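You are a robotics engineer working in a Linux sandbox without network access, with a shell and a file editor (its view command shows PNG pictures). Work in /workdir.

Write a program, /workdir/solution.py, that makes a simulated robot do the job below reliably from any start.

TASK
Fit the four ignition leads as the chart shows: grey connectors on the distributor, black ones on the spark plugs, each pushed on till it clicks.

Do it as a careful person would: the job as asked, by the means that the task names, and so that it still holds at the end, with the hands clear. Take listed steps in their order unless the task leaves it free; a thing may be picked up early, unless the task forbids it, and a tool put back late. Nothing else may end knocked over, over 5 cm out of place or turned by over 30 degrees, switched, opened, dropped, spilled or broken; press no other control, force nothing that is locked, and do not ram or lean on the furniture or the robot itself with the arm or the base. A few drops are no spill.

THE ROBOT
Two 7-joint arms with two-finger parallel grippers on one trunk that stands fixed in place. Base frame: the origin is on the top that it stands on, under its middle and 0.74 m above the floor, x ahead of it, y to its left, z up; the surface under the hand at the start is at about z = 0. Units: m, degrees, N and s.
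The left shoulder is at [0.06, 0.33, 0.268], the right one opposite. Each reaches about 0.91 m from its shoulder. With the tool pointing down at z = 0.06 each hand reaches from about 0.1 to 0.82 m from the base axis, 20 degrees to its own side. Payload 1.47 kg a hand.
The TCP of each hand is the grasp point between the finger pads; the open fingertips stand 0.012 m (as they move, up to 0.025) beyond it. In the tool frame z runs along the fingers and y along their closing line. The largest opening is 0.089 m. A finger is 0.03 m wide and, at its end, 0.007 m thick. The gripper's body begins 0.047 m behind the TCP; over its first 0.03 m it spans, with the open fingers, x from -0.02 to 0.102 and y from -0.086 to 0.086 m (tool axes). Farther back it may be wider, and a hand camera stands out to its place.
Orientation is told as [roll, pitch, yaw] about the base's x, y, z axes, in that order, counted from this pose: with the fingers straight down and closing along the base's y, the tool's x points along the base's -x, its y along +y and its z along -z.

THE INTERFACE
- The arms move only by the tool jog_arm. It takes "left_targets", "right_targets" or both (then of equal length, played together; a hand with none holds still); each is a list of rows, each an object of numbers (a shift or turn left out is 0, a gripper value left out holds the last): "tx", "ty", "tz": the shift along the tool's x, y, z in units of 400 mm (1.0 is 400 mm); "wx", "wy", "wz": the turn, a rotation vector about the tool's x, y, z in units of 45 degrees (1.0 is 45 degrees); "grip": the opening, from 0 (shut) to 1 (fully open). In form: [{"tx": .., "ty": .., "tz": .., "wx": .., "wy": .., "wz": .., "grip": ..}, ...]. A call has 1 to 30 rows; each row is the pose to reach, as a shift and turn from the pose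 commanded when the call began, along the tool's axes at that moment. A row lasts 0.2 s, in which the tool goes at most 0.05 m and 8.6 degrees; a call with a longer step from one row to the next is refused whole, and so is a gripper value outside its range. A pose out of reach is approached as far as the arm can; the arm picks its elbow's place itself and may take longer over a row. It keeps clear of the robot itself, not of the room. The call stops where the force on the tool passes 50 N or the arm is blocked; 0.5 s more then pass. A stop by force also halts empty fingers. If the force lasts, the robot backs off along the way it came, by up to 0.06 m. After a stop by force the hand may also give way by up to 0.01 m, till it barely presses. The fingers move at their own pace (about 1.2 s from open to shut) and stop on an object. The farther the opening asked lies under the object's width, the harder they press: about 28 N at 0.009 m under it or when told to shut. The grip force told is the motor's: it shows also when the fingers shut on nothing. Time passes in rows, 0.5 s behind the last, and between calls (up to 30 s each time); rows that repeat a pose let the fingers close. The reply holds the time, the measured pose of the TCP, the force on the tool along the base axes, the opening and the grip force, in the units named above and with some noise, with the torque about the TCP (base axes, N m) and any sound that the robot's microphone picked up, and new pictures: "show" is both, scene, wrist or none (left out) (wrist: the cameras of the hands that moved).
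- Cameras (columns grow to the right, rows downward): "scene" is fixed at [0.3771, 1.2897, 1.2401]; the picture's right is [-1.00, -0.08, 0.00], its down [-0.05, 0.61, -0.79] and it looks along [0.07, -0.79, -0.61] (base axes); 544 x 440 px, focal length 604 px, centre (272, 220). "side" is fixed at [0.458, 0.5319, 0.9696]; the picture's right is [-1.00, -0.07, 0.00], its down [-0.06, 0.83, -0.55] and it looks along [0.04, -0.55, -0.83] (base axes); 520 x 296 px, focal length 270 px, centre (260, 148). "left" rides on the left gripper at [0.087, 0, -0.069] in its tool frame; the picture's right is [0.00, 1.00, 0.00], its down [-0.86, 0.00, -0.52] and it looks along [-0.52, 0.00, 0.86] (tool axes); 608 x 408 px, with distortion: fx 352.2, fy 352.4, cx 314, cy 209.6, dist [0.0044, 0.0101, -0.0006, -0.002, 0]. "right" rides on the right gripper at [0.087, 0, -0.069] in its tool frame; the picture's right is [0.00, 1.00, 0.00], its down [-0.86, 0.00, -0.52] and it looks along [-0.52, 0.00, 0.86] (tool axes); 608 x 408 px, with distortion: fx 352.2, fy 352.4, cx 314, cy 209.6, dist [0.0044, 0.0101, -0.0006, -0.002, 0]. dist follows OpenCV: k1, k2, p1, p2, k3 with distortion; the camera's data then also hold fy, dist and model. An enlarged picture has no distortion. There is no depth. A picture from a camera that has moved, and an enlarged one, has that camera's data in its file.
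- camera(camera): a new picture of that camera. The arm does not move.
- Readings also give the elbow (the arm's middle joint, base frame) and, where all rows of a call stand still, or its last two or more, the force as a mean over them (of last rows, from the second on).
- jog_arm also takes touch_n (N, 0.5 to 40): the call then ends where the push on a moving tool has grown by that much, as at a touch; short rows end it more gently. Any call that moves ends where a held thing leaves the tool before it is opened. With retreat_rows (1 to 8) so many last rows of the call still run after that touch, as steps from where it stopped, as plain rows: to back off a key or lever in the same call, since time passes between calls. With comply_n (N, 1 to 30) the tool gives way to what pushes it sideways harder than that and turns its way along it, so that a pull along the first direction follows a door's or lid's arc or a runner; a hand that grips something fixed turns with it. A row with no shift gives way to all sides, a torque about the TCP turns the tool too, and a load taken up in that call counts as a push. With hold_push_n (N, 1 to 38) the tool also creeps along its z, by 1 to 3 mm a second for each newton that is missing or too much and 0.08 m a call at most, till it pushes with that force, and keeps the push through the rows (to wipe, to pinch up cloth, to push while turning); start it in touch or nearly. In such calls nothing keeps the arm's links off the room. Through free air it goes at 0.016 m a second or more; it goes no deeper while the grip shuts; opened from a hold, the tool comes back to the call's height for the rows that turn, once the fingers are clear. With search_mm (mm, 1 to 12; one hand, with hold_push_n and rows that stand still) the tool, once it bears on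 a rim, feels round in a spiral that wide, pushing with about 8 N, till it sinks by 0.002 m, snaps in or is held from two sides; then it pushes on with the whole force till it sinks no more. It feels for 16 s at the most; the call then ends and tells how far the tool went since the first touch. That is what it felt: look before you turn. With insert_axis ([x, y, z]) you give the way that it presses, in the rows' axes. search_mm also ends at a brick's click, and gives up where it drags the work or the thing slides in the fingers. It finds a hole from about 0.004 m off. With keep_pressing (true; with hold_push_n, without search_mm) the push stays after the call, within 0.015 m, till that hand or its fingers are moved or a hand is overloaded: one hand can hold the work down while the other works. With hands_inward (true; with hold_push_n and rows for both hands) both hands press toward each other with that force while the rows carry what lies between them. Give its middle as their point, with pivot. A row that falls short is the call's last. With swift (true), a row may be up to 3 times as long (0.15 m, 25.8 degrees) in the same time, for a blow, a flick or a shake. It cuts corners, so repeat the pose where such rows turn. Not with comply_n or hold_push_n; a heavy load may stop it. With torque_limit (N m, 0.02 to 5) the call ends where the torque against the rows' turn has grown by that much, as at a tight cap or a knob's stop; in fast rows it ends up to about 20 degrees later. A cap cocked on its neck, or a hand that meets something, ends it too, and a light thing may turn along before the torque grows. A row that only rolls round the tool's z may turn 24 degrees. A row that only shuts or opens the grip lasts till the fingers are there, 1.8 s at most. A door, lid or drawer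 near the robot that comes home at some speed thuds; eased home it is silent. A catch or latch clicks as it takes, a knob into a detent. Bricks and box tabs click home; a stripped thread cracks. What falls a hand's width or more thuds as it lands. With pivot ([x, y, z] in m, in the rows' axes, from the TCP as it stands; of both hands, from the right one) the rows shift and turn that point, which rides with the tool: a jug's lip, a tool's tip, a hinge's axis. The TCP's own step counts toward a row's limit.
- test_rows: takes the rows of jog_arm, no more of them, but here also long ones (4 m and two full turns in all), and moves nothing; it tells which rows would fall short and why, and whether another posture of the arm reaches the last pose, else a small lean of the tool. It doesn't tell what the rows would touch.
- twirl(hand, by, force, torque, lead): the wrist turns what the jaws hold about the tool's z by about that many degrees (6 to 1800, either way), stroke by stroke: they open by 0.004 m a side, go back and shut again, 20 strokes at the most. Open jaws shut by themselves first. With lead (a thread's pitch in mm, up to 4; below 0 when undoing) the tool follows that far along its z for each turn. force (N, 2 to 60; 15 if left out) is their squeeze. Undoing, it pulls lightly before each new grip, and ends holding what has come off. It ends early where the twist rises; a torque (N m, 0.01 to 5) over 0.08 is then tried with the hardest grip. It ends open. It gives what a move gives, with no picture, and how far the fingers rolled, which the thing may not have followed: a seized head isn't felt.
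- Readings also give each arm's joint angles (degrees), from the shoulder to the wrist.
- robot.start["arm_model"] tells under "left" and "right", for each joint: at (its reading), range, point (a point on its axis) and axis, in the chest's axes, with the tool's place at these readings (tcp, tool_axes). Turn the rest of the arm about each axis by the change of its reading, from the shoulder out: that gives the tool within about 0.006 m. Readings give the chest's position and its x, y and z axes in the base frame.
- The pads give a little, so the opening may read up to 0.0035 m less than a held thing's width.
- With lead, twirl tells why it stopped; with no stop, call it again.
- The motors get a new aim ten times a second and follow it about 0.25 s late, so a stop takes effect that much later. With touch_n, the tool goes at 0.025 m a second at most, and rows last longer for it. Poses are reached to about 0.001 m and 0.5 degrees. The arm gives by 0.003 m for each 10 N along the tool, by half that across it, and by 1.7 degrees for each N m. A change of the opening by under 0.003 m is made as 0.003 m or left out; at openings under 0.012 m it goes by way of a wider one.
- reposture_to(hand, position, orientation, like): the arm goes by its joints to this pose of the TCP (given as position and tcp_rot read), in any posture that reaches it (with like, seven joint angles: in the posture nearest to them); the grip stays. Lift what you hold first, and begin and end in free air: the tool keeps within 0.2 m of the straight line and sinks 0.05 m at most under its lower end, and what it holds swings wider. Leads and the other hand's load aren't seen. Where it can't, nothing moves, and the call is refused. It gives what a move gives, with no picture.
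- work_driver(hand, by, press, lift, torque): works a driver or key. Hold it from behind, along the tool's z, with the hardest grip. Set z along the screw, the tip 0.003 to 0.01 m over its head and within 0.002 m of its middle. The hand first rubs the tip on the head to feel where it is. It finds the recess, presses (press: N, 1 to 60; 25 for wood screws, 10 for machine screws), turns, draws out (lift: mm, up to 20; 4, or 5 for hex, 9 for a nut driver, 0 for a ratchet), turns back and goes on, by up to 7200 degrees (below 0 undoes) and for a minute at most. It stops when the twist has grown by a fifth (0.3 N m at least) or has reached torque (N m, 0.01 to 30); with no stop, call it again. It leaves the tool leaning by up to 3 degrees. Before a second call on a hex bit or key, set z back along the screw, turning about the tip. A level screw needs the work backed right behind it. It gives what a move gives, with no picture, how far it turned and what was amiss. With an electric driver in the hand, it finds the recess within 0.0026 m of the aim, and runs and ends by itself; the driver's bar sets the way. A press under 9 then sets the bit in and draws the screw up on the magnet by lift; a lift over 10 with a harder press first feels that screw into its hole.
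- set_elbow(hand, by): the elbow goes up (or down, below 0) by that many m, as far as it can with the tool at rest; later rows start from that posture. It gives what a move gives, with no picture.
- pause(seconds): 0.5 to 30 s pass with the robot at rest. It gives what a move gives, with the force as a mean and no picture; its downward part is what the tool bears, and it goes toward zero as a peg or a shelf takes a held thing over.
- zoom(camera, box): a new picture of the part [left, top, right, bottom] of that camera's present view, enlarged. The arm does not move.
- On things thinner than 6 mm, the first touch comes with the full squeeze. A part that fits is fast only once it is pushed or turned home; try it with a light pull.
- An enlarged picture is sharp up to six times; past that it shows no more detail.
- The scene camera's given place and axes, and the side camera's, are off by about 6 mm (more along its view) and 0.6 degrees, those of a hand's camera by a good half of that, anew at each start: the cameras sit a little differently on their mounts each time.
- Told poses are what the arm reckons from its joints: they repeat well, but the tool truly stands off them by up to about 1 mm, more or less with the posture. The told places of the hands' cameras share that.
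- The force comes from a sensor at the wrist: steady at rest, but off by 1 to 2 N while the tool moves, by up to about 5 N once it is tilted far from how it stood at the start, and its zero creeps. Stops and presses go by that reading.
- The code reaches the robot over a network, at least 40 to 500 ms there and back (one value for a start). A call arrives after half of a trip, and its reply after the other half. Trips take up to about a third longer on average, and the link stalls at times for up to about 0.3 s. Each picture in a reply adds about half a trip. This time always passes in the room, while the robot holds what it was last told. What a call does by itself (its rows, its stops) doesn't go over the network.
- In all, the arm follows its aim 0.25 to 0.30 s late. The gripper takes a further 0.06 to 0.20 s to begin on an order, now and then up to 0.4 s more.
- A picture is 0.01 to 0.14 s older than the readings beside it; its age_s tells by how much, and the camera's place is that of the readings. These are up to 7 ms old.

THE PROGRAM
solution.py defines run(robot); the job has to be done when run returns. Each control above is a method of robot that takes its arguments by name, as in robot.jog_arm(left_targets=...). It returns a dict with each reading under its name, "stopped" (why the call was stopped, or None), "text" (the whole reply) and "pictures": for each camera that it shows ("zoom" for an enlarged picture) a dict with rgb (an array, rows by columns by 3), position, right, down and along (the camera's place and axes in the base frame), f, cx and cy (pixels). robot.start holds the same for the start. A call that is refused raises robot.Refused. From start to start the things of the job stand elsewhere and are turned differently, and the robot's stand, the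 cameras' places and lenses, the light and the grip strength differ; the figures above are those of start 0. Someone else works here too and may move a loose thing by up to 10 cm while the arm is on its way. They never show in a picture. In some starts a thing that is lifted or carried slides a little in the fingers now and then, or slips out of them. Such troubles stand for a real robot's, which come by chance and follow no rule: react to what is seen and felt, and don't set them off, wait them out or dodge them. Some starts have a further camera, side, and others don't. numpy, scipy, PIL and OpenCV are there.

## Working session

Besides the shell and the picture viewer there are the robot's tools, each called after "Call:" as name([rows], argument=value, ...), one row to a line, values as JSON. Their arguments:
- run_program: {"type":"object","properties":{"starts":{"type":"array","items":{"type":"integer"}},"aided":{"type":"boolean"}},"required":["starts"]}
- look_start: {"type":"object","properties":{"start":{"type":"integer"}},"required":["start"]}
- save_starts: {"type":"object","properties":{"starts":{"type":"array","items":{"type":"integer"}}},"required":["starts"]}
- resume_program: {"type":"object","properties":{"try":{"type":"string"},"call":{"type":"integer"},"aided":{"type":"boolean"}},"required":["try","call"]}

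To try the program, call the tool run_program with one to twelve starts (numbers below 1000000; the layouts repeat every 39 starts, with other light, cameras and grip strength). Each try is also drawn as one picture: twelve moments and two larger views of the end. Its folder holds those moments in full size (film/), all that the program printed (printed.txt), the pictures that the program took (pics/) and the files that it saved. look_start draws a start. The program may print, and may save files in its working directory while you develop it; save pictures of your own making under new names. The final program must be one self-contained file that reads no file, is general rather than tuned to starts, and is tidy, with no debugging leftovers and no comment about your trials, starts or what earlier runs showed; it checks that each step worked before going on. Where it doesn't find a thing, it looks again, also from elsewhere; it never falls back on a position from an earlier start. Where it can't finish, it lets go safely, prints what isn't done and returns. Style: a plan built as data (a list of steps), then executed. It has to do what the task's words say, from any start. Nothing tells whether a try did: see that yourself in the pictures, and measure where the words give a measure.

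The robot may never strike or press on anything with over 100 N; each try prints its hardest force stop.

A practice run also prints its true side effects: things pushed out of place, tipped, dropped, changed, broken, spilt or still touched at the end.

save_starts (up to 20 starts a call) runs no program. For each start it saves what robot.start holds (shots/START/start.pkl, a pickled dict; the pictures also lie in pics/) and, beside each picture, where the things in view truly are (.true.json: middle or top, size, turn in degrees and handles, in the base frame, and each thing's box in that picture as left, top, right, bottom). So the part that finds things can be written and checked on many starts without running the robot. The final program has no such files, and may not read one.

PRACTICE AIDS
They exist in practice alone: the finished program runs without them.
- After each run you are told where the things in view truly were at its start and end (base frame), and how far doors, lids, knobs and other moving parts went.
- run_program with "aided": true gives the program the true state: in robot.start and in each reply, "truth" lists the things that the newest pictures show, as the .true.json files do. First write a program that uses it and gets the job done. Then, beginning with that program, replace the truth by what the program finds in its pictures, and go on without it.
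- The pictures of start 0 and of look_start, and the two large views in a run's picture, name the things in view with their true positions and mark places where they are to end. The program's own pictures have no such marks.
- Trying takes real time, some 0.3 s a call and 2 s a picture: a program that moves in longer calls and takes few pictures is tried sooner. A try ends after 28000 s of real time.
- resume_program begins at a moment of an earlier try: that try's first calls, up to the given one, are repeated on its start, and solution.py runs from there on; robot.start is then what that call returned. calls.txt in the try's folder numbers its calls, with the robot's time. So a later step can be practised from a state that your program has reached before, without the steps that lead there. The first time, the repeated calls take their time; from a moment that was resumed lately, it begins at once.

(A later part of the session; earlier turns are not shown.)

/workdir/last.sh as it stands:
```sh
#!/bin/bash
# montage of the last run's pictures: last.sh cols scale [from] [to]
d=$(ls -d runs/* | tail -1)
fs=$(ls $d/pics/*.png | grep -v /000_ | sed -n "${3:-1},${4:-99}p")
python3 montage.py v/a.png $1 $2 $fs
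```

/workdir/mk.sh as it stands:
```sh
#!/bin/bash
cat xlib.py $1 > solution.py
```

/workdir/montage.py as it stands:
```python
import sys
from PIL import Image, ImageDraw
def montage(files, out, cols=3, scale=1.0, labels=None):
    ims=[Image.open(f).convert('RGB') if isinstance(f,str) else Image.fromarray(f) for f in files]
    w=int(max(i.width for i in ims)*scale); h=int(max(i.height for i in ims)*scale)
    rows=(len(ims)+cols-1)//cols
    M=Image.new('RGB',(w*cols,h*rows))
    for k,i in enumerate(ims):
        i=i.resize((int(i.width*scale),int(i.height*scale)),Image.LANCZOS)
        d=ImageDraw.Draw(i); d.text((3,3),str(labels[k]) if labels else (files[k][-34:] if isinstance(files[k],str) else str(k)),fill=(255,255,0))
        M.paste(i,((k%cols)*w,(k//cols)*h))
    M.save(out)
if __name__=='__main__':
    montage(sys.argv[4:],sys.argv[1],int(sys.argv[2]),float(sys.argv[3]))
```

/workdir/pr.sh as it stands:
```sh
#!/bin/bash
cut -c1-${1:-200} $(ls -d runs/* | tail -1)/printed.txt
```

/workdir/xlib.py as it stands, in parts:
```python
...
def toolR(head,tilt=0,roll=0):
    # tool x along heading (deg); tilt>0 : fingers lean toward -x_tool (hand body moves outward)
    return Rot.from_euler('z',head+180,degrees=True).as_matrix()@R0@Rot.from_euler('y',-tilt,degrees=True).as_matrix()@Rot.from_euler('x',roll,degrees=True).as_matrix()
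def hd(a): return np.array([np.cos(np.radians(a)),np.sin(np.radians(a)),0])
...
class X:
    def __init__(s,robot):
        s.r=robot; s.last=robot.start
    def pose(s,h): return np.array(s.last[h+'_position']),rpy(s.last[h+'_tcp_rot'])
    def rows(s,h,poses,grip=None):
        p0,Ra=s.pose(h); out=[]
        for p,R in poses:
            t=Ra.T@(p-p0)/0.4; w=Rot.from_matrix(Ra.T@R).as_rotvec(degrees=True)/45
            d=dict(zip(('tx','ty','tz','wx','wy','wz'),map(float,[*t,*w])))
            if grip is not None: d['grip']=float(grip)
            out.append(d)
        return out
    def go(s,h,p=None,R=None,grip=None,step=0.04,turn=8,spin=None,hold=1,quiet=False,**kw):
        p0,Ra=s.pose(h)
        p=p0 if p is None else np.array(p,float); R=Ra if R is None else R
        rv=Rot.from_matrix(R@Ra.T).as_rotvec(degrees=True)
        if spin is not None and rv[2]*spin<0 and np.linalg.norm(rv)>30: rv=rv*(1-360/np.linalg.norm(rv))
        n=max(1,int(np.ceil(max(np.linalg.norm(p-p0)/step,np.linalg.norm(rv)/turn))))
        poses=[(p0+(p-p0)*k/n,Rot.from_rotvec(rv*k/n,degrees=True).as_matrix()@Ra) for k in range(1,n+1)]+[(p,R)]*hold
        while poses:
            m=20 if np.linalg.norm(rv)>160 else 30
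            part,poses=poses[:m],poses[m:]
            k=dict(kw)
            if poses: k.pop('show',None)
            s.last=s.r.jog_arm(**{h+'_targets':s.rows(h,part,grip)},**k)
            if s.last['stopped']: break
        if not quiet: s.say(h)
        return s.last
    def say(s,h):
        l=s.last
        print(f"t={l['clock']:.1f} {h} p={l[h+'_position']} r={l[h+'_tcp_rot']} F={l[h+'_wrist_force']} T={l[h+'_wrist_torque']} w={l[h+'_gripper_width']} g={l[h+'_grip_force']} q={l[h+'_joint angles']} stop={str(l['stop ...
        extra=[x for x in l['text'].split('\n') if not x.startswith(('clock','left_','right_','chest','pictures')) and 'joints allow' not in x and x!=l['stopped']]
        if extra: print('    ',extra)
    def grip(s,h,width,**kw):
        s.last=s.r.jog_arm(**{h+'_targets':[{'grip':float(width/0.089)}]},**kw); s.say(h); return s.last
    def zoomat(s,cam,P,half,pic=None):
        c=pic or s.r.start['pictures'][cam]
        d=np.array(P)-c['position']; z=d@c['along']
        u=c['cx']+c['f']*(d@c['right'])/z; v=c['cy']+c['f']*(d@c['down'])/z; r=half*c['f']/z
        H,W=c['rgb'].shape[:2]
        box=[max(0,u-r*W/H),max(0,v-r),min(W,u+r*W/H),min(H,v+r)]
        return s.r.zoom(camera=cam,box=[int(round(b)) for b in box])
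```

```bash
cd /workdir; ./last.sh 4 0.8; ./pr.sh 250 | sed 's/ q=\[[^]]*\]//' | head -32
```

```text
t=2.1 right p=[0.2994, -0.5003, 0.3999] r=[0.1, 0.0, -0.1] F=[-0.2, 0.1, -0.2] T=[-0.01, -0.03, -0.01] w=0.0889 g=0.0 stop=None
t=10.3 left p=[0.242, 0.017, 0.2996] r=[0.0, -0.1, -102.0] F=[0.2, -0.3, 0.1] T=[0.04, 0.04, -0.01] w=0.0406 g=0.1 stop=None
t=12.3 left p=[0.2434, 0.0261, 0.1165] r=[-0.3, -19.9, -101.7] F=[-0.4, -0.4, 0.1] T=[0.05, -0.03, 0.03] w=0.0406 g=0.1 stop=None
t=16.9 left p=[0.2445, 0.0271, 0.0277] r=[-0.2, -19.9, -101.7] F=[-0.7, -0.9, 0.3] T=[0.14, -0.08, 0.04] w=0.0406 g=0.0 stop=stopped in row 11 (left hand): the force on the tool changed
t=18.4 left p=[0.2451, 0.0267, 0.0288] r=[-0.1, -20.0, -101.8] F=[0.4, -1.3, 2.8] T=[0.11, -0.12, 0.03] w=0.0179 g=27.9 stop=None
t=20.0 left p=[0.2406, 0.0174, 0.069] r=[-0.2, -19.9, -101.7] F=[-0.6, -1.0, -0.6] T=[0.12, -0.06, 0.02] w=0.0179 g=27.7 stop=None
t=22.1 left p=[0.3145, 0.0869, 0.0693] r=[-0.2, -20.0, -101.7] F=[-0.8, -0.6, -0.2] T=[0.06, -0.07, 0.04] w=0.0179 g=27.4 stop=None
t=24.4 left p=[0.4299, 0.0109, 0.0635] r=[-0.2, -20.0, -135.5] F=[-0.7, -0.7, -0.1] T=[0.08, -0.03, 0.01] w=0.0179 g=28.5 stop=None
t=26.9 left p=[0.4945, -0.0675, 0.0642] r=[0.1, -19.8, -135.5] F=[-0.4, -0.6, -0.5] T=[0.06, 0.02, 0.0] w=0.0203 g=27.9 stop=None
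       short grey connector [-0.0658 -0.2937  0.01  ] 156.0 90
       {'centre': [0.53, 0.035, 0.015], 'corners': [[0.5, -0.062, 0.046], [0.596, 0.049, 0.007], [0.57, 0.079, 0.0], [0.423, 0.061, 0.009]], 'top_z': 0.046}
       short grey connector [ 0.0312 -0.0003  0.046 ] 135.0 90
       long black connector [0.0584 0.1597 0.009 ] 95.0 90
t=28.4 left p=[0.4944, -0.0683, 0.0631] r=[0.1, -19.8, -135.5] F=[-0.4, -0.2, -0.4] T=[0.02, 0.02, 0.01] w=0.0203 g=27.7 stop=None
t=29.9 left p=[0.4893, -0.0729, 0.0645] r=[0.2, -20.5, -135.3] F=[2.1, -0.5, 0.9] T=[0.02, 0.07, 0.03] w=0.0203 g=27.8 stop=None
0.002 0.0027979637636078225 1.1441781700835114
t=31.4 left p=[0.4891, -0.0731, 0.0648] r=[0.0, -19.9, -134.9] F=[4.5, 1.3, 1.5] T=[0.02, 0.02, 0.08] w=0.0203 g=28.2 stop=None
-0.001 0.002515127943810573 4.116916175853196
t=33.0 left p=[0.4889, -0.074, 0.0649] r=[0.5, -19.6, -135.3] F=[8.0, 5.0, 3.9] T=[-0.04, -0.06, 0.15] w=0.0203 g=28.2 stop=None
-0.003 0.0017407849869167445 9.206973632903784
t=34.4 left p=[0.4887, -0.0757, 0.0651] r=[0.1, -19.9, -134.9] F=[13.0, 6.9, 5.9] T=[0.04, -0.11, 0.19] w=0.0203 g=28.0 stop=None
-0.005 0.0004047195876267798 14.101194663549576
t=36.0 left p=[0.4842, -0.0809, 0.0654] r=[0.3, -19.8, -135.4] F=[15.7, 3.9, 5.5] T=[-0.02, -0.24, 0.27] w=0.0203 g=28.1 stop=None
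-0.007 -0.006450593494907549 13.917205828739778
t=37.5 left p=[0.4839, -0.0807, 0.0654] r=[0.6, -19.6, -135.2] F=[21.0, 1.6, 5.2] T=[0.01, -0.23, 0.34] w=0.0203 g=27.5 stop=None
-0.009 -0.006523770698105827 16.075991850603184
t=39.0 left p=[0.4839, -0.0808, 0.0654] r=[0.3, -19.9, -135.1] F=[26.0, 2.1, 6.4] T=[-0.02, -0.45, 0.47] w=0.0203 g=28.0 stop=None
-0.011 -0.006593986003405346 19.987198607055753
t=40.5 left p=[0.4837, -0.0807, 0.0656] r=[0.5, -19.4, -134.7] F=[32.9, 3.8, 7.5] T=[-0.01, -0.5, 0.53] w=0.0203 g=28.4 stop=None
-0.013 -0.006666175907304011 26.093838514485398
t=42.0 left p=[0.4798, -0.085, 0.0656] r=[0.6, -19.6, -135.2] F=[38.1, 2.0, 5.5] T=[0.0, -0.75, 0.64] w=0.0203 g=27.9 stop=None
     ['heard: snap']
```

View /workdir/v/a.png

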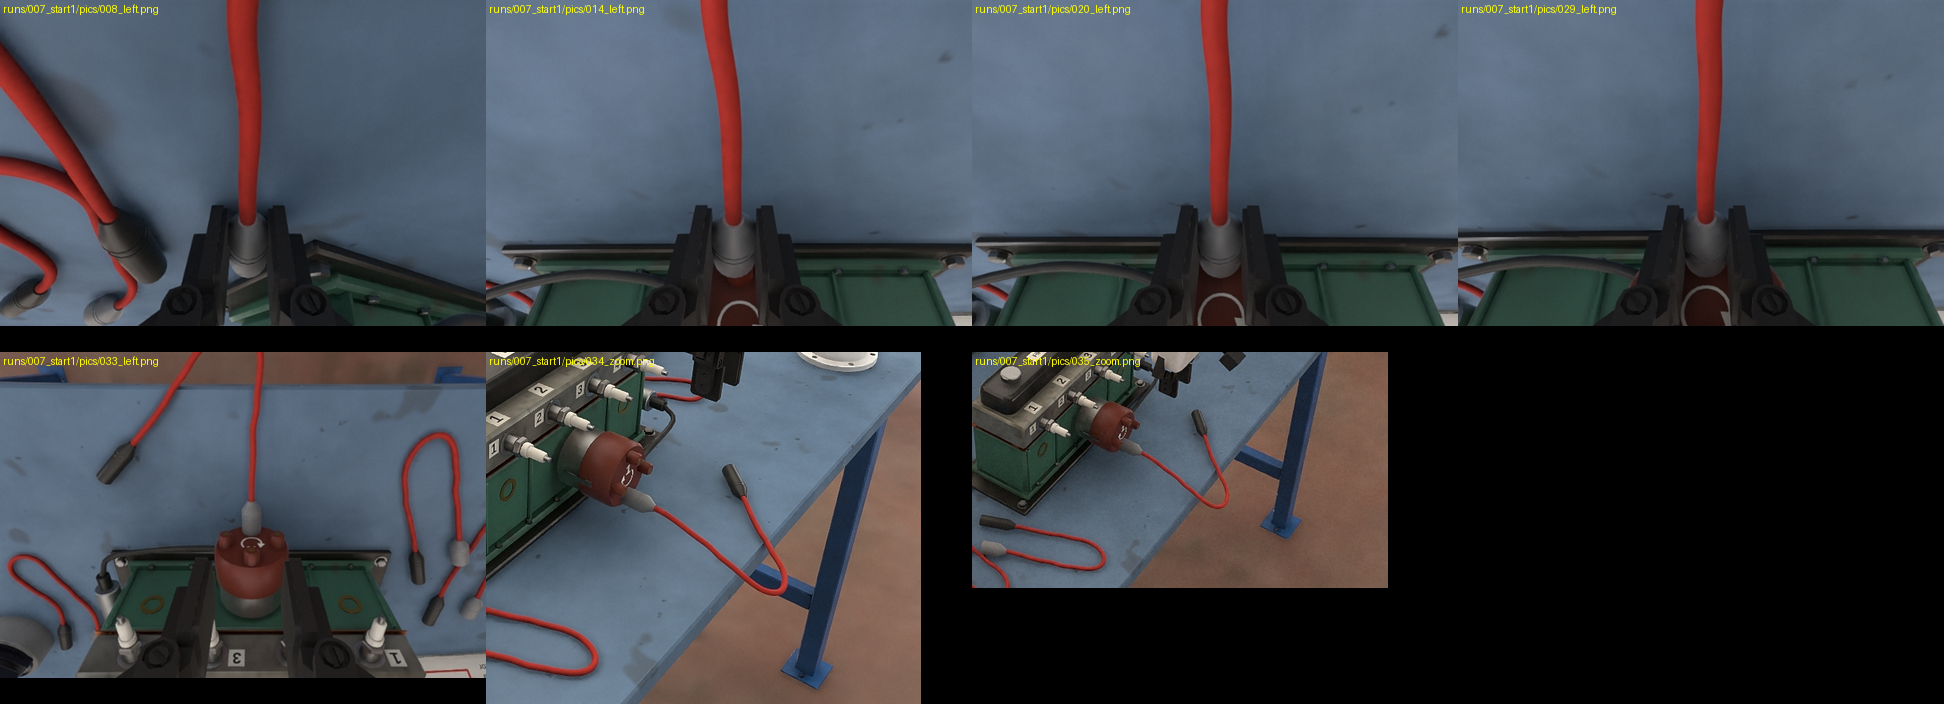

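```bash
cd /workdir
python3 - <<'EOF'
s=open('xlib.py').read()
s=s.replace("s.r=robot; s.last=robot.start","s.r=robot; s.last=robot.start; s.cmd={h:s.pose(h) for h in('left','right')}")
s=s.replace("p0,Ra=s.pose(h); out=[]","p0,Ra=s.cmd[h]; out=[]")
s=s.replace("        p0,Ra=s.pose(h)\n        p=p0","        p0,Ra=s.cmd[h]\n        p=p0")
s=s.replace("            if s.last['stopped']: break","""            s.cmd[h]=part[-1]
            if s.last['stopped'] or np.linalg.norm(s.pose(h)[0]-part[-1][0])>0.01: s.cmd[h]=s.pose(h)
            if s.last['stopped']: break""")
s+='''
    def push(s,h,axis,force=36,search=4,**kw):
        R=s.cmd[h][1]; p0=s.pose(h)[0]
        s.last=s.r.jog_arm(**{h+'_targets':[{'tx':0.0}]*10},hold_push_n=force,search_mm=search,insert_axis=[float(v) for v in R.T@axis],**kw)
        s.cmd[h]=(s.pose(h)[0],R); s.say(h); print('   pushed',(s.pose(h)[0]-p0)@axis)
        return s.last
    def conns(s,kind):
        return [t for t in s.last.get('truth',[]) if kind in t['name'] and 'conn' in t['name']]
class Eng:
    def __init__(s,O,head):
        s.O=np.array([*O,0.]); s.head=head; s.n=hd(head); s.u=hd(head+90)
    def __call__(s,n,u,z): return s.O+n*s.n+u*s.u+z*Z
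    def inv(s,p): d=np.array(p)-s.O; return np.array([d@s.n,d@s.u,d[2]])
TOW={1:(0,0,.103),3:(0,.028,.075),4:(0,0,.047),2:(0,-.028,.075)}
PLUG={1:(-.039,-.117,.151),2:(-.039,-.039,.151),3:(-.039,.039,.151),4:(-.039,.117,.151)}
def report(x,E):
    for t in x.last.get('truth',[]):
        if 'conn' in t['name']:
            d=E.inv(t['centre'])
            if abs(d[1])<0.3 and d[0]>-0.06: print('      ',t['name'],d,t['yaw']-90-round(E.head),t['tilt'])
'''
open('xlib.py','w').write(s)
EOF
cat > e4.py <<'EOF'
def run(robot):
    x=X(robot); h='right'
    E=Eng((0.4695,-0.0955),44.6); n=E.n
    def views(P,half=0.2):
        x.zoomat('scene',P,half)
    def pick(c,head,tilt=20,roll=0,along=-0.004):
        R=toolR(head,tilt,roll); off=R[:,2]*0.0165+hd(head)*along
        x.go(h,c-off+0.1*Z,R,quiet=True)
        x.go(h,c-off+0.001*Z,R,step=0.015,quiet=True)
        x.grip(h,0.0)
    def fit(tip,half,tilt=20,roll=0,along=-0.004):
        R=toolR(E.head,tilt,roll); off=R[:,2]*0.0165+n*along
        T=E(*tip)+n*half-off
        x.go(h,T+0.04*n+0.08*Z,R,step=0.02,quiet=True)
        x.go(h,T+0.02*n,R,step=0.02,quiet=True)
        x.go(h,T+0.005*n,R,step=0.01,hold=2,show='both'); report(x,E)
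        x.push(h,-n,show='wrist'); report(x,E)
        x.grip(h,0.032)
        x.go(h,x.cmd[h][0]-R[:,2]*0.08,quiet=True)
        x.go(h,E(0.07,tip[1],0.27),toolR(E.head),show='both',quiet=True); report(x,E)
        views(E(0.08,0,0.05))
    x.go('left',[0.3,0.35,0.4],quiet=True)
    x.go(h,[0.57,-0.33,0.33],toolR(66),spin=-1,grip=0.036/0.089)
    pick(np.array([0.569,-0.338,0.009]),66,along=-0.008)
    x.go(h,E(0.0,-0.3,0.12),toolR(E.head,20),step=0.02,quiet=True)
    x.go(h,E(0.0,-0.3,0.35),toolR(E.head,20),step=0.02,hold=5,show='both'); views(E(0.05,-0.3,0.25));x.zoomat('side',E(0.05,-0.3,0.25),0.2); print(x.last['truth'])
    x.go(h,E(0.05,-0.2,0.3),step=0.02,quiet=True)
    fit(PLUG[2],0.03,along=-0.008)
EOF
./mk.sh e4.py
```

```text
(no output)
```

Call:
run_program(starts=[1], aided=true)

```text
start 1: the program ran to its end; ended at 42 s after 18 calls; force stops 1, the hardest at 50 N; side effects: none; picture: runs/008_start1/film.png
truly, at the start (base frame, m): red ignition lead middle [0.649, -0.391, 0.005]; short grey connector middle [0.59, -0.474, 0.01], turned 135.0 degrees; long black connector middle [0.544, -0.441, 0.009], turned 135.0 degrees; red ignition lead middle [0.64, -0.248, 0.005]; short grey connector middle [0.625, -0.351, 0.01], turned 156.0 degrees; long black connector middle [0.569, -0.338, 0.009], turned 156.0 degrees; red ignition lead middle [0.235, 0.121, 0.005]; short grey connector middle [0.242, 0.017, 0.01], turned 168.0 degrees; long black connector middle [0.186, 0.018, 0.009], turned 168.0 degrees; red ignition lead middle [0.141, 0.01, 0.005]
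truly, at the end (base frame, m): red ignition lead middle [0.649, -0.391, 0.005]; short grey connector middle [0.59, -0.474, 0.01], turned 135.0 degrees; long black connector middle [0.544, -0.441, 0.009], turned 135.0 degrees; red ignition lead middle [0.581, -0.058, 0.135]; short grey connector middle [0.61, -0.099, 0.022], turned 177.0 degrees; long black connector middle [0.475, -0.146, 0.152], turned 136.0 degrees; red ignition lead middle [0.235, 0.121, 0.005]; short grey connector middle [0.242, 0.017, 0.01], turned 168.0 degrees; long black connector middle [0.186, 0.018, 0.009], turned 168.0 degrees; red ignition lead middle [0.141, 0.01, 0.005]; long black connector middle [0.062, -0.049, 0.009], turned 122.0 degrees
 {'name': 'red ignition lead', 'centre': [0.766, -0.243, 0.147], 'corners': [[0.689, -0.298, 0.218], [0.766, -0.297, 0.038], [0.813, -0.201, 0.145], [0.798, -0.19, 0.165]], 'top_z': 0.218}, {'name': 'short grey connector', 'centre': [0.761, -0.305, 0.023], 'size': [0.02, 0.02, 0.04], 'yaw': -168.0, 'tilt': 33, 'foot_top_z': [-0.002, 0.047]}, {'name': 'long black connector', 'centre': [0.669, -0.318, 0.218], 'size': [0.018, 0.018, 0.06], 'yaw': 135.0, 'tilt': 90, 'foot_top_z': [0.209, 0.227]}, {'name': 'red ignition lead', 'centre': [0.235, 0.121, 0.005], 'corners': [[0.191, 0.046, 0.009], [0.245, 0.034, 0.01], [0.27, 0.184, 0.003], [0.237, 0.191, 0.003]], 'top_z': 0.01}, {'name': 'short grey connector', 'centre': [0.242, 0.017, 0.01], 'size': [0.02, 0.02, 0.04], 'yaw': 168.0, 'tilt': 90, 'foot_top_z': [0.0, 0.02]}, {'name': 'long black connector', 'centre': [0.186, 0.018, 0.009], 'size': [0.018, 0.018, 0.06], 'yaw': 168.0, 'tilt': 90, 'foot_top_z': [0.0, 0.018]}, {'name': 'red ignition lead', 'centre': [0.141, 0.01, 0.005], 'corners': [[0.086, -0.034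, 0.009], [0.116, -0.082, 0.01], [0.181, 0.069, 0.003], [0.145, 0.079, 0.004]], 'top_z': 0.01}, {'name': 'wiring chart', 'centre': [0.462, -0.674, 0.133], 'size': [0.42, 0.193, 0.265], 'yaw': 142.0, 'tilt': 0, 'foot_top_z': [0.0, 0.265]}]
t=26.3 right p=[0.5037, -0.1168, 0.1657] r=[0.4, -20.1, -135.5] F=[-0.2, 0.1, -0.1] T=[0.03, -0.03, 0.0] w=0.0175 g=27.0 q=[52.2, 25.6, -28.8, 95.3, 4.7, 80.9, -22.2] stop=None
     ['stops so far: 1, the hardest at 50 N']
       short grey connector [ 0.1039 -0.1004  0.023 ] 42.0 29
       long black connector [-0.004  -0.0389  0.146 ] 0.0 90
t=37.4 right p=[0.4804, -0.1412, 0.174] r=[2.1, -9.4, -134.9] F=[0.3, 1.3, -0.3] T=[-0.02, 0.04, -0.07] w=0.0175 g=28.3 q=[54.4, 8.8, -29.2, 115.5, -1.0, 64.9, -19.5] stop=stopped in row 10 (right hand): it sank and bears again, or 
     ['the right tool went since the first touch: [-0.0148, -0.0154, 0.0068]', 'stops so far: 1, the hardest at 50 N']
   pushed 0.0337227413646722
       short grey connector [ 0.0976 -0.1011  0.022 ] 42.0 14
       long black connector [-0.0315 -0.0398  0.152 ] 0.0 86
t=38.8 right p=[0.4804, -0.1412, 0.174] r=[2.1, -9.4, -134.9] F=[-0.1, -0.1, 0.1] T=[0.02, -0.01, -0.02] w=0.032 g=0.0 q=[54.4, 8.8, -29.2, 115.5, -1.0, 64.9, -19.6] stop=None
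     ['stops so far: 1, the hardest at 50 N']
       short grey connector [ 0.0976 -0.1011  0.022 ] 42.0 14
       long black connector [-0.0315 -0.0398  0.152 ] 1.0 86
```

```bash
cd /workdir; d=$(ls -d runs/* | tail -1); python3 montage.py v/a.png 4 0.8 $(ls $d/pics/*.png | grep -v -e /000_ -e left -e side); ./pr.sh 1200 | head -6
```

```text
t=6.8 right p=[0.57, -0.3302, 0.3293] r=[0.0, -0.2, -114.1] F=[-0.2, -0.1, 0.0] T=[0.0, -0.03, 0.0] w=0.0359 g=0.1 q=[43.5, 8.9, -47.6, 92.7, 6.5, 81.4, -70.7] stop=None
t=13.0 right p=[0.5757, -0.3263, 0.0288] r=[0.1, -20.2, -114.0] F=[-0.8, -0.1, 5.8] T=[0.08, 0.03, -0.03] w=0.016 g=27.8 q=[43.0, 40.6, -40.8, 107.3, 10.2, 51.3, -65.9] stop=None
     ['stops so far: 1, the hardest at 50 N']
t=17.6 right p=[0.6785, -0.3092, 0.2381] r=[0.0, -19.8, -135.3] F=[-0.2, 0.0, -0.4] T=[0.01, -0.01, -0.02] w=0.016 g=27.9 q=[14.4, 61.2, -34.0, 23.9, 15.1, 112.4, -47.5] stop=None
     ['right hand out of reach, approached as far as the arm can: row 7 (row 7: the arm is stretched; short by 0.017 m and 0.0 degrees)', 'stops so far: 1, the hardest at 50 N']
[{'name': 'red ignition lead', 'centre': [0.649, -0.391, 0.005], 'corners': [[0.603, -0.461, 0.01], [0.717, -0.363, 0.003], [0.695, -0.339, 0.003], [0.564, -0.422, 0.009]], 'top_z': 0.01}, {'name': 'short grey connector', 'centre': [0.59, -0.474, 0.01], 'size': [0.02, 0.02, 0.04], 'yaw': 135.0, 'tilt': 90, 'foot_top_z': [0.0, 0.02]}, {'name': 'long black connector', 'centre': [0.544, -0.441, 0.009], 'size': [0.018, 0.018, 0.06], 'yaw': 135.0, 'tilt': 90, 'foot_top_z': [0.0, 0.018]}, {'name': 'red ignition lead', 'centre': [0.766, -0.243, 0.147], 'corners': [[0.689, -0.298, 0.218], [0.766, -0.297, 0.038], [0.813, -0.201, 0.145], [0.798, -0.19, 0.165]], 'top_z': 0.218}, {'name': 'short grey connector',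 'centre': [0.761, -0.305, 0.023], 'size': [0.02, 0.02, 0.04], 'yaw': -168.0, 'tilt': 33, 'foot_top_z': [-0.002, 0.047]}, {'name': 'long black connector', 'centre': [0.669, -0.318, 0.218], 'size': [0.018, 0.018, 0.06], 'yaw': 135.0, 'tilt': 90, 'foot_top_z': [0.209, 0.227]}, {'name': 'red ignition lead', 'centre': [0.235, 0.121, 0.005], 'corners': [[0.191, 0.046, 0.009], [0.245, 0.034, 0.01], [0.27, 0.184, 0.003], [0.237, 0.191, 0.003]], 'top_z': 0.01}, {'name': 'short grey connector', 
```

View /workdir/v/a.png

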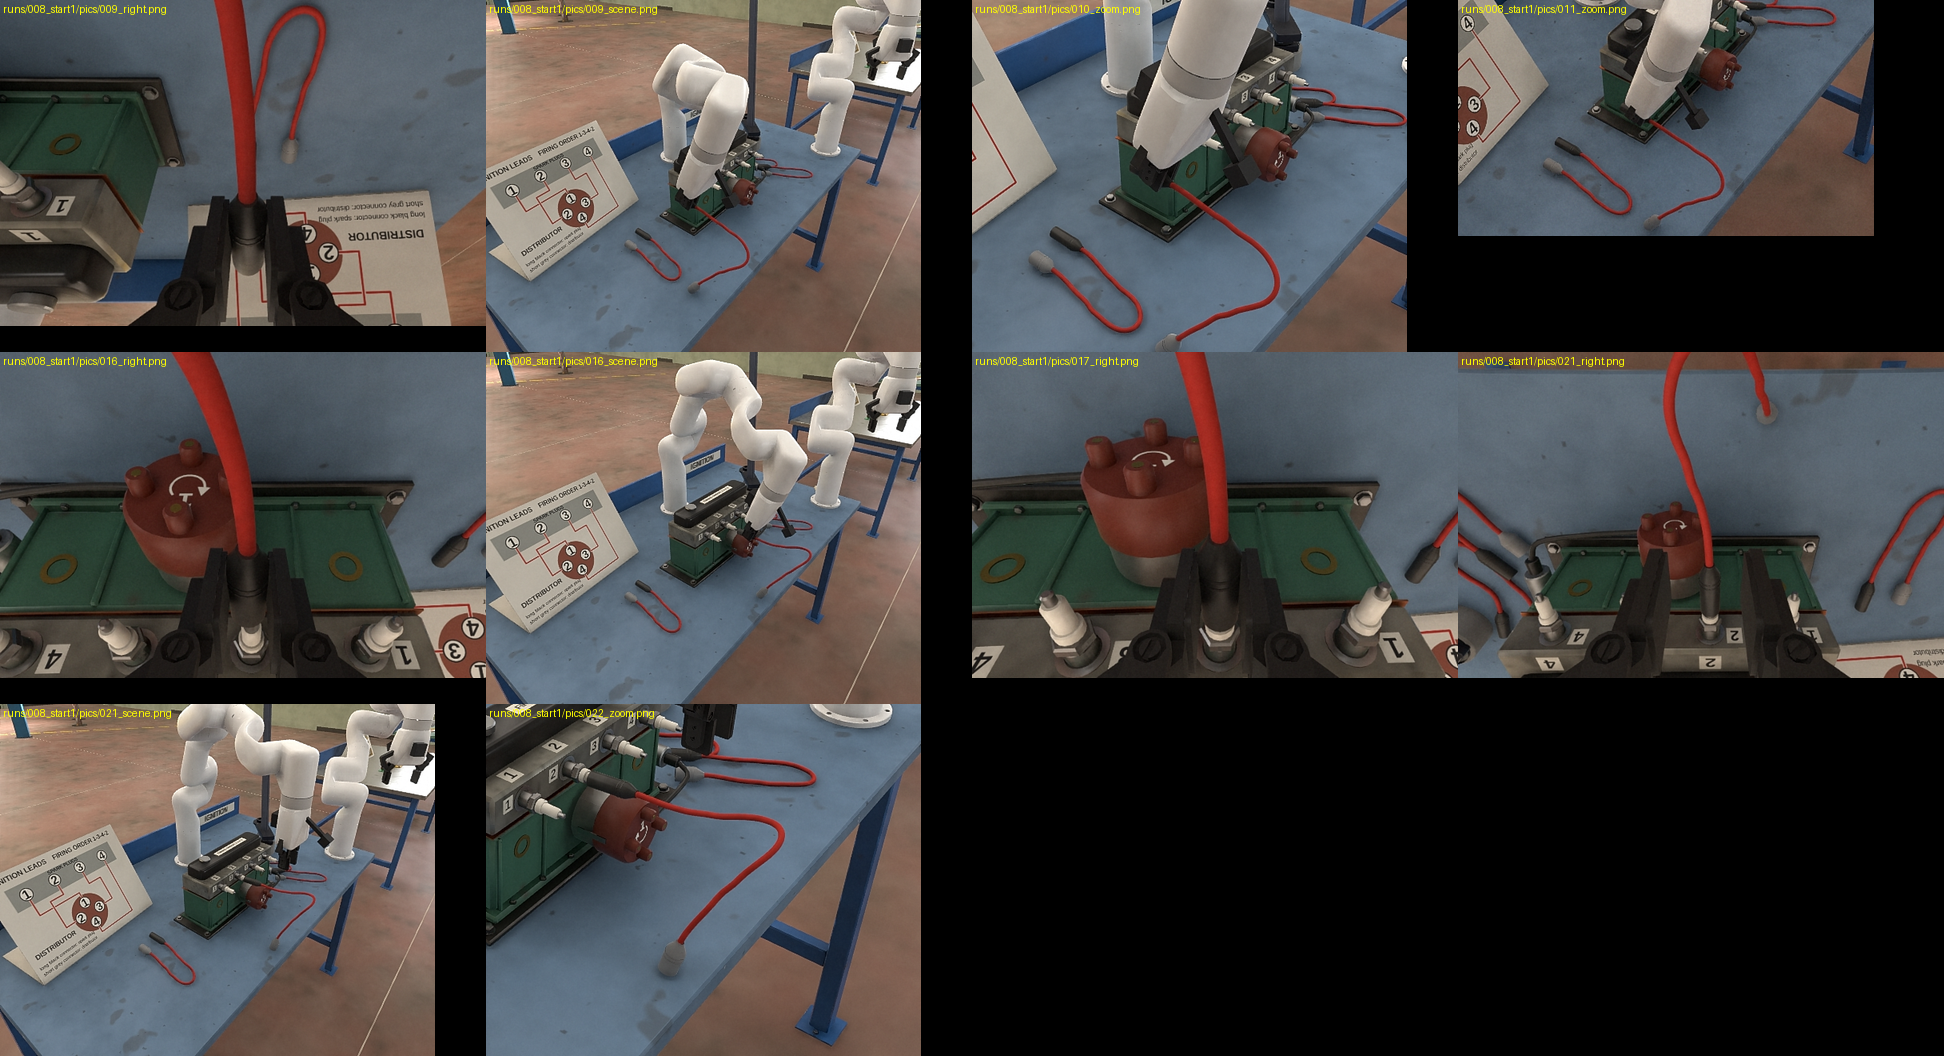

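```bash
cd /workdir
cat >> xlib.py <<'EOF'
class Exp:
    def __init__(s,robot,E,h='right'):
        s.x=X(robot); s.E=E; s.h=h
    def pick(s,c,head,tilt=20,roll=0,along=-0.004,pitch=0):
        x,h=s.x,s.h
        A=toolR(head,-pitch)
        R=A@Rot.from_euler('x',roll,degrees=True).as_matrix()@Rot.from_euler('y',-tilt,degrees=True).as_matrix()
        p=np.array(c)-R[:,2]*0.0175-A[:,0]*along
        low=min((p+R@np.array([a,b,0.025]))[2] for a in(-.015,.015) for b in(-.025,.025))
        p=p+Z*max(0,0.0008-low)
        x.go(h,p+0.08*Z,R,grip=0.034/0.089,quiet=True,show='wrist')
        x.go(h,p+0.01*Z,R,step=0.015,quiet=True)
        x.go(h,p,R,step=0.003,quiet=True,touch_n=5)
        x.grip(h,0.0,show='wrist')
        s.rel=(R.T@(np.array(c)-p),R.T@A)
    def put(s,c,head,roll=0,**kw):
        A=toolR(head,0,roll); R=A@s.rel[1].T
        kw.setdefault('quiet',True); kw.setdefault('step',0.015); kw.setdefault('turn',5)
        return s.x.go(s.h,np.array(c)-R@s.rel[0],R,**kw)
    def fit(s,tip,half,roll=0):
        x,h,E=s.x,s.h,s.E
        T=E(*tip)+E.n*half
        s.put(T+0.015*E.n,E.head,roll)
        s.put(T+0.004*E.n,E.head,roll,hold=2,show='both'); report(x,E)
        p0=x.pose(h)[0]
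        for k in range(6):
            r=x.go(h,x.cmd[h][0]-0.02*E.n,step=0.001,touch_n=(15,12,8,6,5,4)[k],quiet=True)
            print('   push',round((p0-x.pose(h)[0])@E.n,4),[round(np.array(r[h+'_wrist_force'])@a,1) for a in(E.n,E.u,Z)],r['stopped'][:50] if r['stopped'] else None,'SNAP' if 'snap' in r['text'] else '')
            if 'snap' in r['text']: break
        x.go(h,x.pose(h)[0],quiet=True)
        x.grip(h,0.03,show='wrist'); report(x,E)
        x.go(h,x.cmd[h][0]-x.cmd[h][1][:,2]*0.08,quiet=True)
        x.go(h,E(0.06,tip[1],0.27),toolR(E.head),show='both',quiet=True); report(x,E)
        x.zoomat('scene',E(0.08,0,0.05),0.2)
    def free(s,kind):
        c=[t for t in s.x.conns(kind) if s.E.inv(t['centre'])[0]>0.0 and t['centre'][2]<0.04 and abs(s.E.inv(t['centre'])[1])<0.3]
        return c[0]
EOF
cat > e5.py <<'EOF'
def run(robot):
    E=Eng((0.4695,-0.0955),44.6); e=Exp(robot,E); x=e.x; h='right'
    x.go('left',[0.3,0.35,0.4],quiet=True)
    x.go(h,[0.57,-0.33,0.33],toolR(66),spin=-1,grip=0.036/0.089,quiet=True)
    e.pick([0.625,-0.351,0.01],66)
    e.put(E(-0.05,-0.28,0.05),60)
    e.put(E(-0.02,-0.2,0.05),E.head,show='both'); report(x,E)
    e.put(E(0.04,-0.12,0.06),E.head,show='both'); report(x,E)
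    e.fit(TOW[1],0.02)
EOF
./mk.sh e5.py; cat > sh.sh <<'EOF'
#!/bin/bash
d=$(ls -d runs/* | tail -1); python3 montage.py v/a.png ${1:-4} ${2:-0.7} $(ls $d/pics/*.png | grep -v -e /000_ | grep -E "${3:-right|zoom}")
EOF
chmod +x sh.sh
```

```text
(no output)
```

Call:
run_program(starts=[1], aided=true)

```text
start 1: the program ran to its end; ended at 42 s after 22 calls; force stops 0; side effects: none; picture: runs/009_start1/film.png
truly, at the start (base frame, m): red ignition lead middle [0.649, -0.391, 0.005]; short grey connector middle [0.59, -0.474, 0.01], turned 135.0 degrees; long black connector middle [0.544, -0.441, 0.009], turned 135.0 degrees; red ignition lead middle [0.64, -0.248, 0.005]; short grey connector middle [0.625, -0.351, 0.01], turned 156.0 degrees; long black connector middle [0.569, -0.338, 0.009], turned 156.0 degrees; red ignition lead middle [0.235, 0.121, 0.005]; short grey connector middle [0.242, 0.017, 0.01], turned 168.0 degrees; long black connector middle [0.186, 0.018, 0.009], turned 168.0 degrees; red ignition lead middle [0.141, 0.01, 0.005]
truly, at the end (base frame, m): red ignition lead middle [0.649, -0.391, 0.005]; short grey connector middle [0.59, -0.474, 0.01], turned 135.0 degrees; long black connector middle [0.544, -0.441, 0.009], turned 135.0 degrees; red ignition lead middle [0.557, 0.011, 0.004]; short grey connector middle [0.517, -0.077, 0.015], turned 143.0 degrees; long black connector middle [0.539, -0.095, 0.009], turned -179.0 degrees; red ignition lead middle [0.235, 0.121, 0.005]; short grey connector middle [0.242, 0.017, 0.01], turned 168.0 degrees; long black connector middle [0.186, 0.018, 0.009], turned 168.0 degrees; red ignition lead middle [0.141, 0.01, 0.005]; long black connector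 middle [0.062, -0.049, 0.009], turned 122.0 degrees
t=14.2 right p=[0.629, -0.342, 0.0294] r=[-0.2, -19.9, -113.8] F=[0.0, 0.0, 0.1] T=[0.04, 0.0, -0.02] w=0.0179 g=28.5 q=[36.8, 49.3, -40.6, 92.6, 14.7, 57.5, -70.5] stop=None
       short grey connector [-0.0205 -0.1996  0.05  ] 0.0 90
       long black connector [-0.0367 -0.2173  0.009 ] 31.0 90
       short grey connector [ 0.039  -0.1192  0.06  ] 0.0 90
       long black connector [ 0.0301 -0.1539  0.01  ] 37.0 90
       short grey connector [0.0233 0.0002 0.103 ] 0.0 90
       long black connector [ 0.0457 -0.0598  0.015 ] -315.0 79
   push 0.006 [np.float64(1.7), np.float64(-0.1), np.float64(-1.1)] stopped in row 14 (right hand): the force on the t 
   push 0.006 [np.float64(1.5), np.float64(-0.3), np.float64(-0.9)] stopped in row 7 (right hand): the force on the to 
   push 0.0059 [np.float64(1.4), np.float64(-0.4), np.float64(-1.1)] stopped in row 5 (right hand): the force on the to 
   push 0.0061 [np.float64(1.6), np.float64(-0.4), np.float64(-0.8)] stopped in row 5 (right hand): the force on the to 
   push 0.0057 [np.float64(1.2), np.float64(-0.6), np.float64(-0.9)] stopped in row 3 (right hand): the force on the to 
   push 0.0057 [np.float64(0.5), np.float64(-0.4), np.float64(-0.2)] stopped in row 2 (right hand): the force on the to 
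t=38.4 right p=[0.4897, -0.0758, 0.1229] r=[0.1, -19.9, -135.5] F=[-0.2, -0.2, 0.3] T=[0.04, -0.04, -0.02] w=0.0296 g=0.0 q=[66.5, 34.3, -42.2, 95.7, 16.2, 78.0, -25.0] stop=None
     ['heard: thud']
       short grey connector [ 0.0468 -0.0202  0.015 ] 9.0 90
       long black connector [ 0.0498 -0.0484  0.009 ] -314.0 90
       short grey connector [ 0.0468 -0.0202  0.015 ] 8.0 90
       long black connector [ 0.0498 -0.0484  0.009 ] -314.0 90
```

```bash
cd /workdir; ./sh.sh 4 0.7 'right|zoom|scene'
```

```text
(no output)
```

View /workdir/v/a.png

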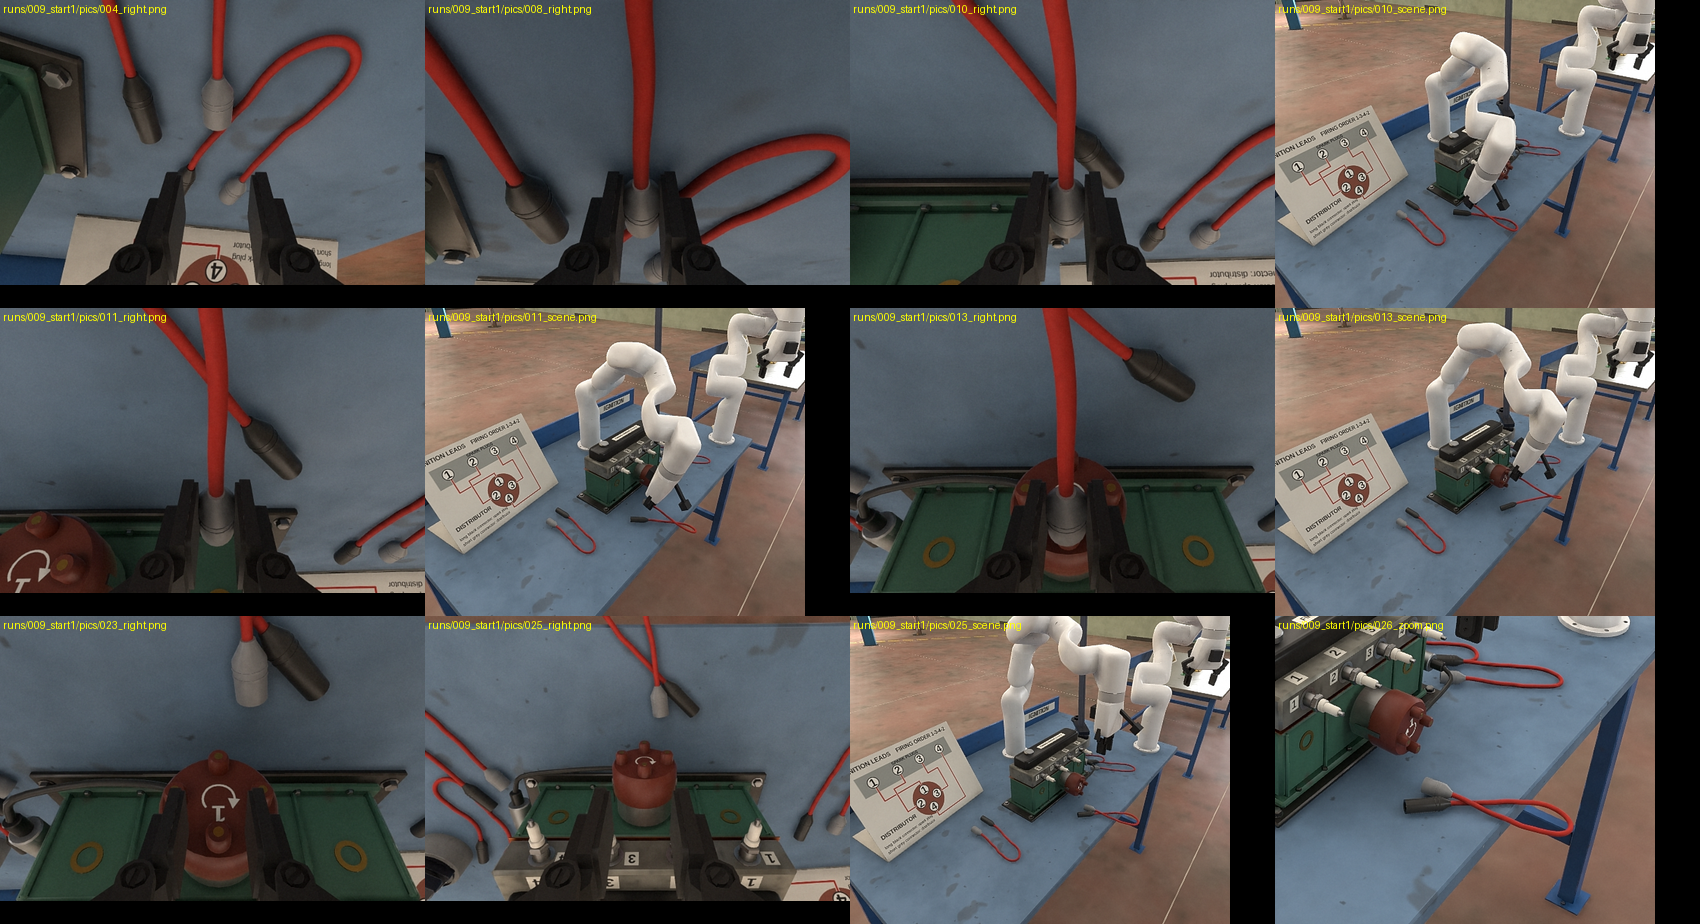

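```bash
cd /workdir; cat runs/009_start1/calls.txt | tr '\n' ';'; cat > e6.py <<'EOF'
def run(robot):
    E=Eng((0.4695,-0.0955),44.6); e=Exp(robot,E); x=e.x; h='right'
    p0=x.pose(h)[0]; c0=p0.copy()
    def st(tag):
        r=x.last
        g=[t for t in x.conns('grey') if t['centre'][2]>0.04]
        print(tag,np.round(1000*(E.inv(x.pose(h)[0])-E.inv(p0)),1),np.round([np.array(r[h+'_wrist_force'])@a for a in(E.n,E.u,Z)],1),r[h+'_tcp_rot'],r[h+'_gripper_width'],str(r['stopped'])[:50],'SNAP' if 'snap' in r['text'] else '', [E.inv(t['centre']) for t in g])
    for d in range(2,40,2):
        x.go(h,c0-d*0.001*E.n,hold=2,quiet=True); st(d)
        if 'snap' in x.last['text'] or x.last['stopped']: break
    x.go(h,x.pose(h)[0],hold=2,quiet=True,show='wrist'); st('end')
    x.grip(h,0.03,show='wrist'); report(x,E)
    x.go(h,x.cmd[h][0]-x.cmd[h][1][:,2]*0.08,quiet=True)
    x.go(h,E(0.06,0,0.27),toolR(E.head),show='both',quiet=True); report(x,E)
    x.zoomat('scene',E(0.08,0,0.05),0.2)
EOF
./mk.sh e6.py
```

```text
1 2.9 s jog_arm;2 6.8 s jog_arm;3 9.0 s jog_arm;4 11.0 s jog_arm;5 12.7 s jog_arm;6 14.2 s jog_arm;7 16.0 s jog_arm;8 18.1 s jog_arm;9 20.6 s jog_arm;10 23.5 s jog_arm;11 24.8 s jog_arm;12 28.3 s jog_arm;13 30.3 s jog_arm;14 32.0 s jog_arm;15 33.8 s jog_arm;16 35.0 s jog_arm;17 36.2 s jog_arm;18 37.3 s jog_arm;19 38.4 s jog_arm;20 39.8 s jog_arm;21 41.3 s jog_arm;22 41.6 s zoom;
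```

Call:
resume_program(try="009_start1", call=11, aided=true)

```text
start 1: the program ran to its end; ended at 48 s after 18 calls; force stops 0; side effects: none; picture: runs/010_start1/film.png
truly, at the start (base frame, m): red ignition lead middle [0.649, -0.391, 0.005]; short grey connector middle [0.59, -0.474, 0.01], turned 135.0 degrees; long black connector middle [0.544, -0.441, 0.009], turned 135.0 degrees; red ignition lead middle [0.64, -0.248, 0.005]; short grey connector middle [0.625, -0.351, 0.01], turned 156.0 degrees; long black connector middle [0.569, -0.338, 0.009], turned 156.0 degrees; red ignition lead middle [0.235, 0.121, 0.005]; short grey connector middle [0.242, 0.017, 0.01], turned 168.0 degrees; long black connector middle [0.186, 0.018, 0.009], turned 168.0 degrees; red ignition lead middle [0.141, 0.01, 0.005]
truly, at the end (base frame, m): red ignition lead middle [0.649, -0.391, 0.005]; short grey connector middle [0.59, -0.474, 0.01], turned 135.0 degrees; long black connector middle [0.544, -0.441, 0.009], turned 135.0 degrees; red ignition lead middle [0.532, -0.009, 0.067]; short grey connector middle [0.474, -0.091, 0.103], turned 135.0 degrees; long black connector middle [0.538, -0.108, 0.015], turned -176.0 degrees; red ignition lead middle [0.235, 0.121, 0.005]; short grey connector middle [0.242, 0.017, 0.01], turned 168.0 degrees; long black connector middle [0.186, 0.018, 0.009], turned 168.0 degrees; red ignition lead middle [0.141, 0.01, 0.005]; long black connector middle [0.062, -0.049, 0.009], turned 122.0 degrees
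2 [-1.8  0.1  0.5] [-0.   0.1 -0.4] [0.1, -20.1, -135.5] 0.0203 None  [array([0.0212, 0.0009, 0.104 ])]
4 [-4.1 -0.3  0.4] [-0.   0.1 -0.2] [0.1, -20.1, -135.5] 0.0203 None  [array([0.0191, 0.0001, 0.103 ])]
6 [-5.2  0.1  0.4] [ 2.7 -0.5 -0.8] [0.1, -19.9, -135.4] 0.0203 None  [array([0.0177, 0.0001, 0.103 ])]
8 [-5.7 -0.   0.6] [ 6.2 -1.2 -2. ] [0.2, -19.5, -135.4] 0.0203 None  [array([0.0177, 0.0001, 0.103 ])]
10 [-6.1 -0.2  0.7] [ 9.3 -2.  -3.7] [0.3, -19.2, -135.3] 0.0203 None  [array([0.0177, 0.0001, 0.104 ])]
12 [-7.6 -0.3  0.8] [12.  -2.  -5.5] [0.3, -18.9, -135.3] 0.0203 None  [array([0.0163, 0.0001, 0.104 ])]
14 [-10.9  -0.5   0.4] [ 9.6 -2.2 -4.2] [0.3, -19.2, -135.3] 0.0203 None  [array([ 0.0127, -0.0006,  0.103 ])]
16 [-11.2  -0.4   0.7] [12.7 -2.8 -5.1] [0.3, -18.9, -135.3] 0.0203 None  [array([0.012 , 0.0001, 0.103 ])]
18 [-11.9  -0.2   0.8] [15.1 -3.5 -6.6] [0.4, -18.6, -135.2] 0.0203 None  [array([0.012 , 0.0001, 0.104 ])]
20 [-12.4  -0.2   0.9] [17.8 -4.  -6.3] [0.5, -18.4, -135.2] 0.0203 None  [array([ 0.0113, -0.0006,  0.104 ])]
22 [-13.   -0.1   1.2] [22.7 -4.3 -8.5] [0.5, -17.9, -135.1] 0.0203 None  [array([0.0106, 0.0001, 0.104 ])]
24 [-13.4  -0.    1.3] [ 26.   -4.7 -10.3] [0.5, -17.6, -135.0] 0.0203 None  [array([0.0106, 0.0001, 0.104 ])]
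26 [-22.   -0.2   2.5] [ 35.6  -6.5 -11. ] [0.7, -17.3, -135.1] 0.0203 None SNAP [array([0.0064, 0.    , 0.103 ])]
end [-21.9  -0.3   2.4] [ 27.6  -4.9 -11.9] [0.7, -17.6, -135.3] 0.0203 None  [array([0.0064, 0.    , 0.103 ])]
t=45.0 right p=[0.4788, -0.0873, 0.1246] r=[0.7, -17.6, -135.4] F=[-0.1, 0.0, 0.1] T=[0.02, -0.02, -0.02] w=0.0296 g=0.1 q=[69.7, 29.4, -44.2, 102.9, 14.6, 73.0, -24.7] stop=None
       short grey connector [0.0064 0.     0.103 ] 0.0 90
       long black connector [ 0.04  -0.057  0.015] -311.0 77
       short grey connector [0.0064 0.     0.103 ] 0.0 90
       long black connector [ 0.04  -0.057  0.015] -311.0 77
```

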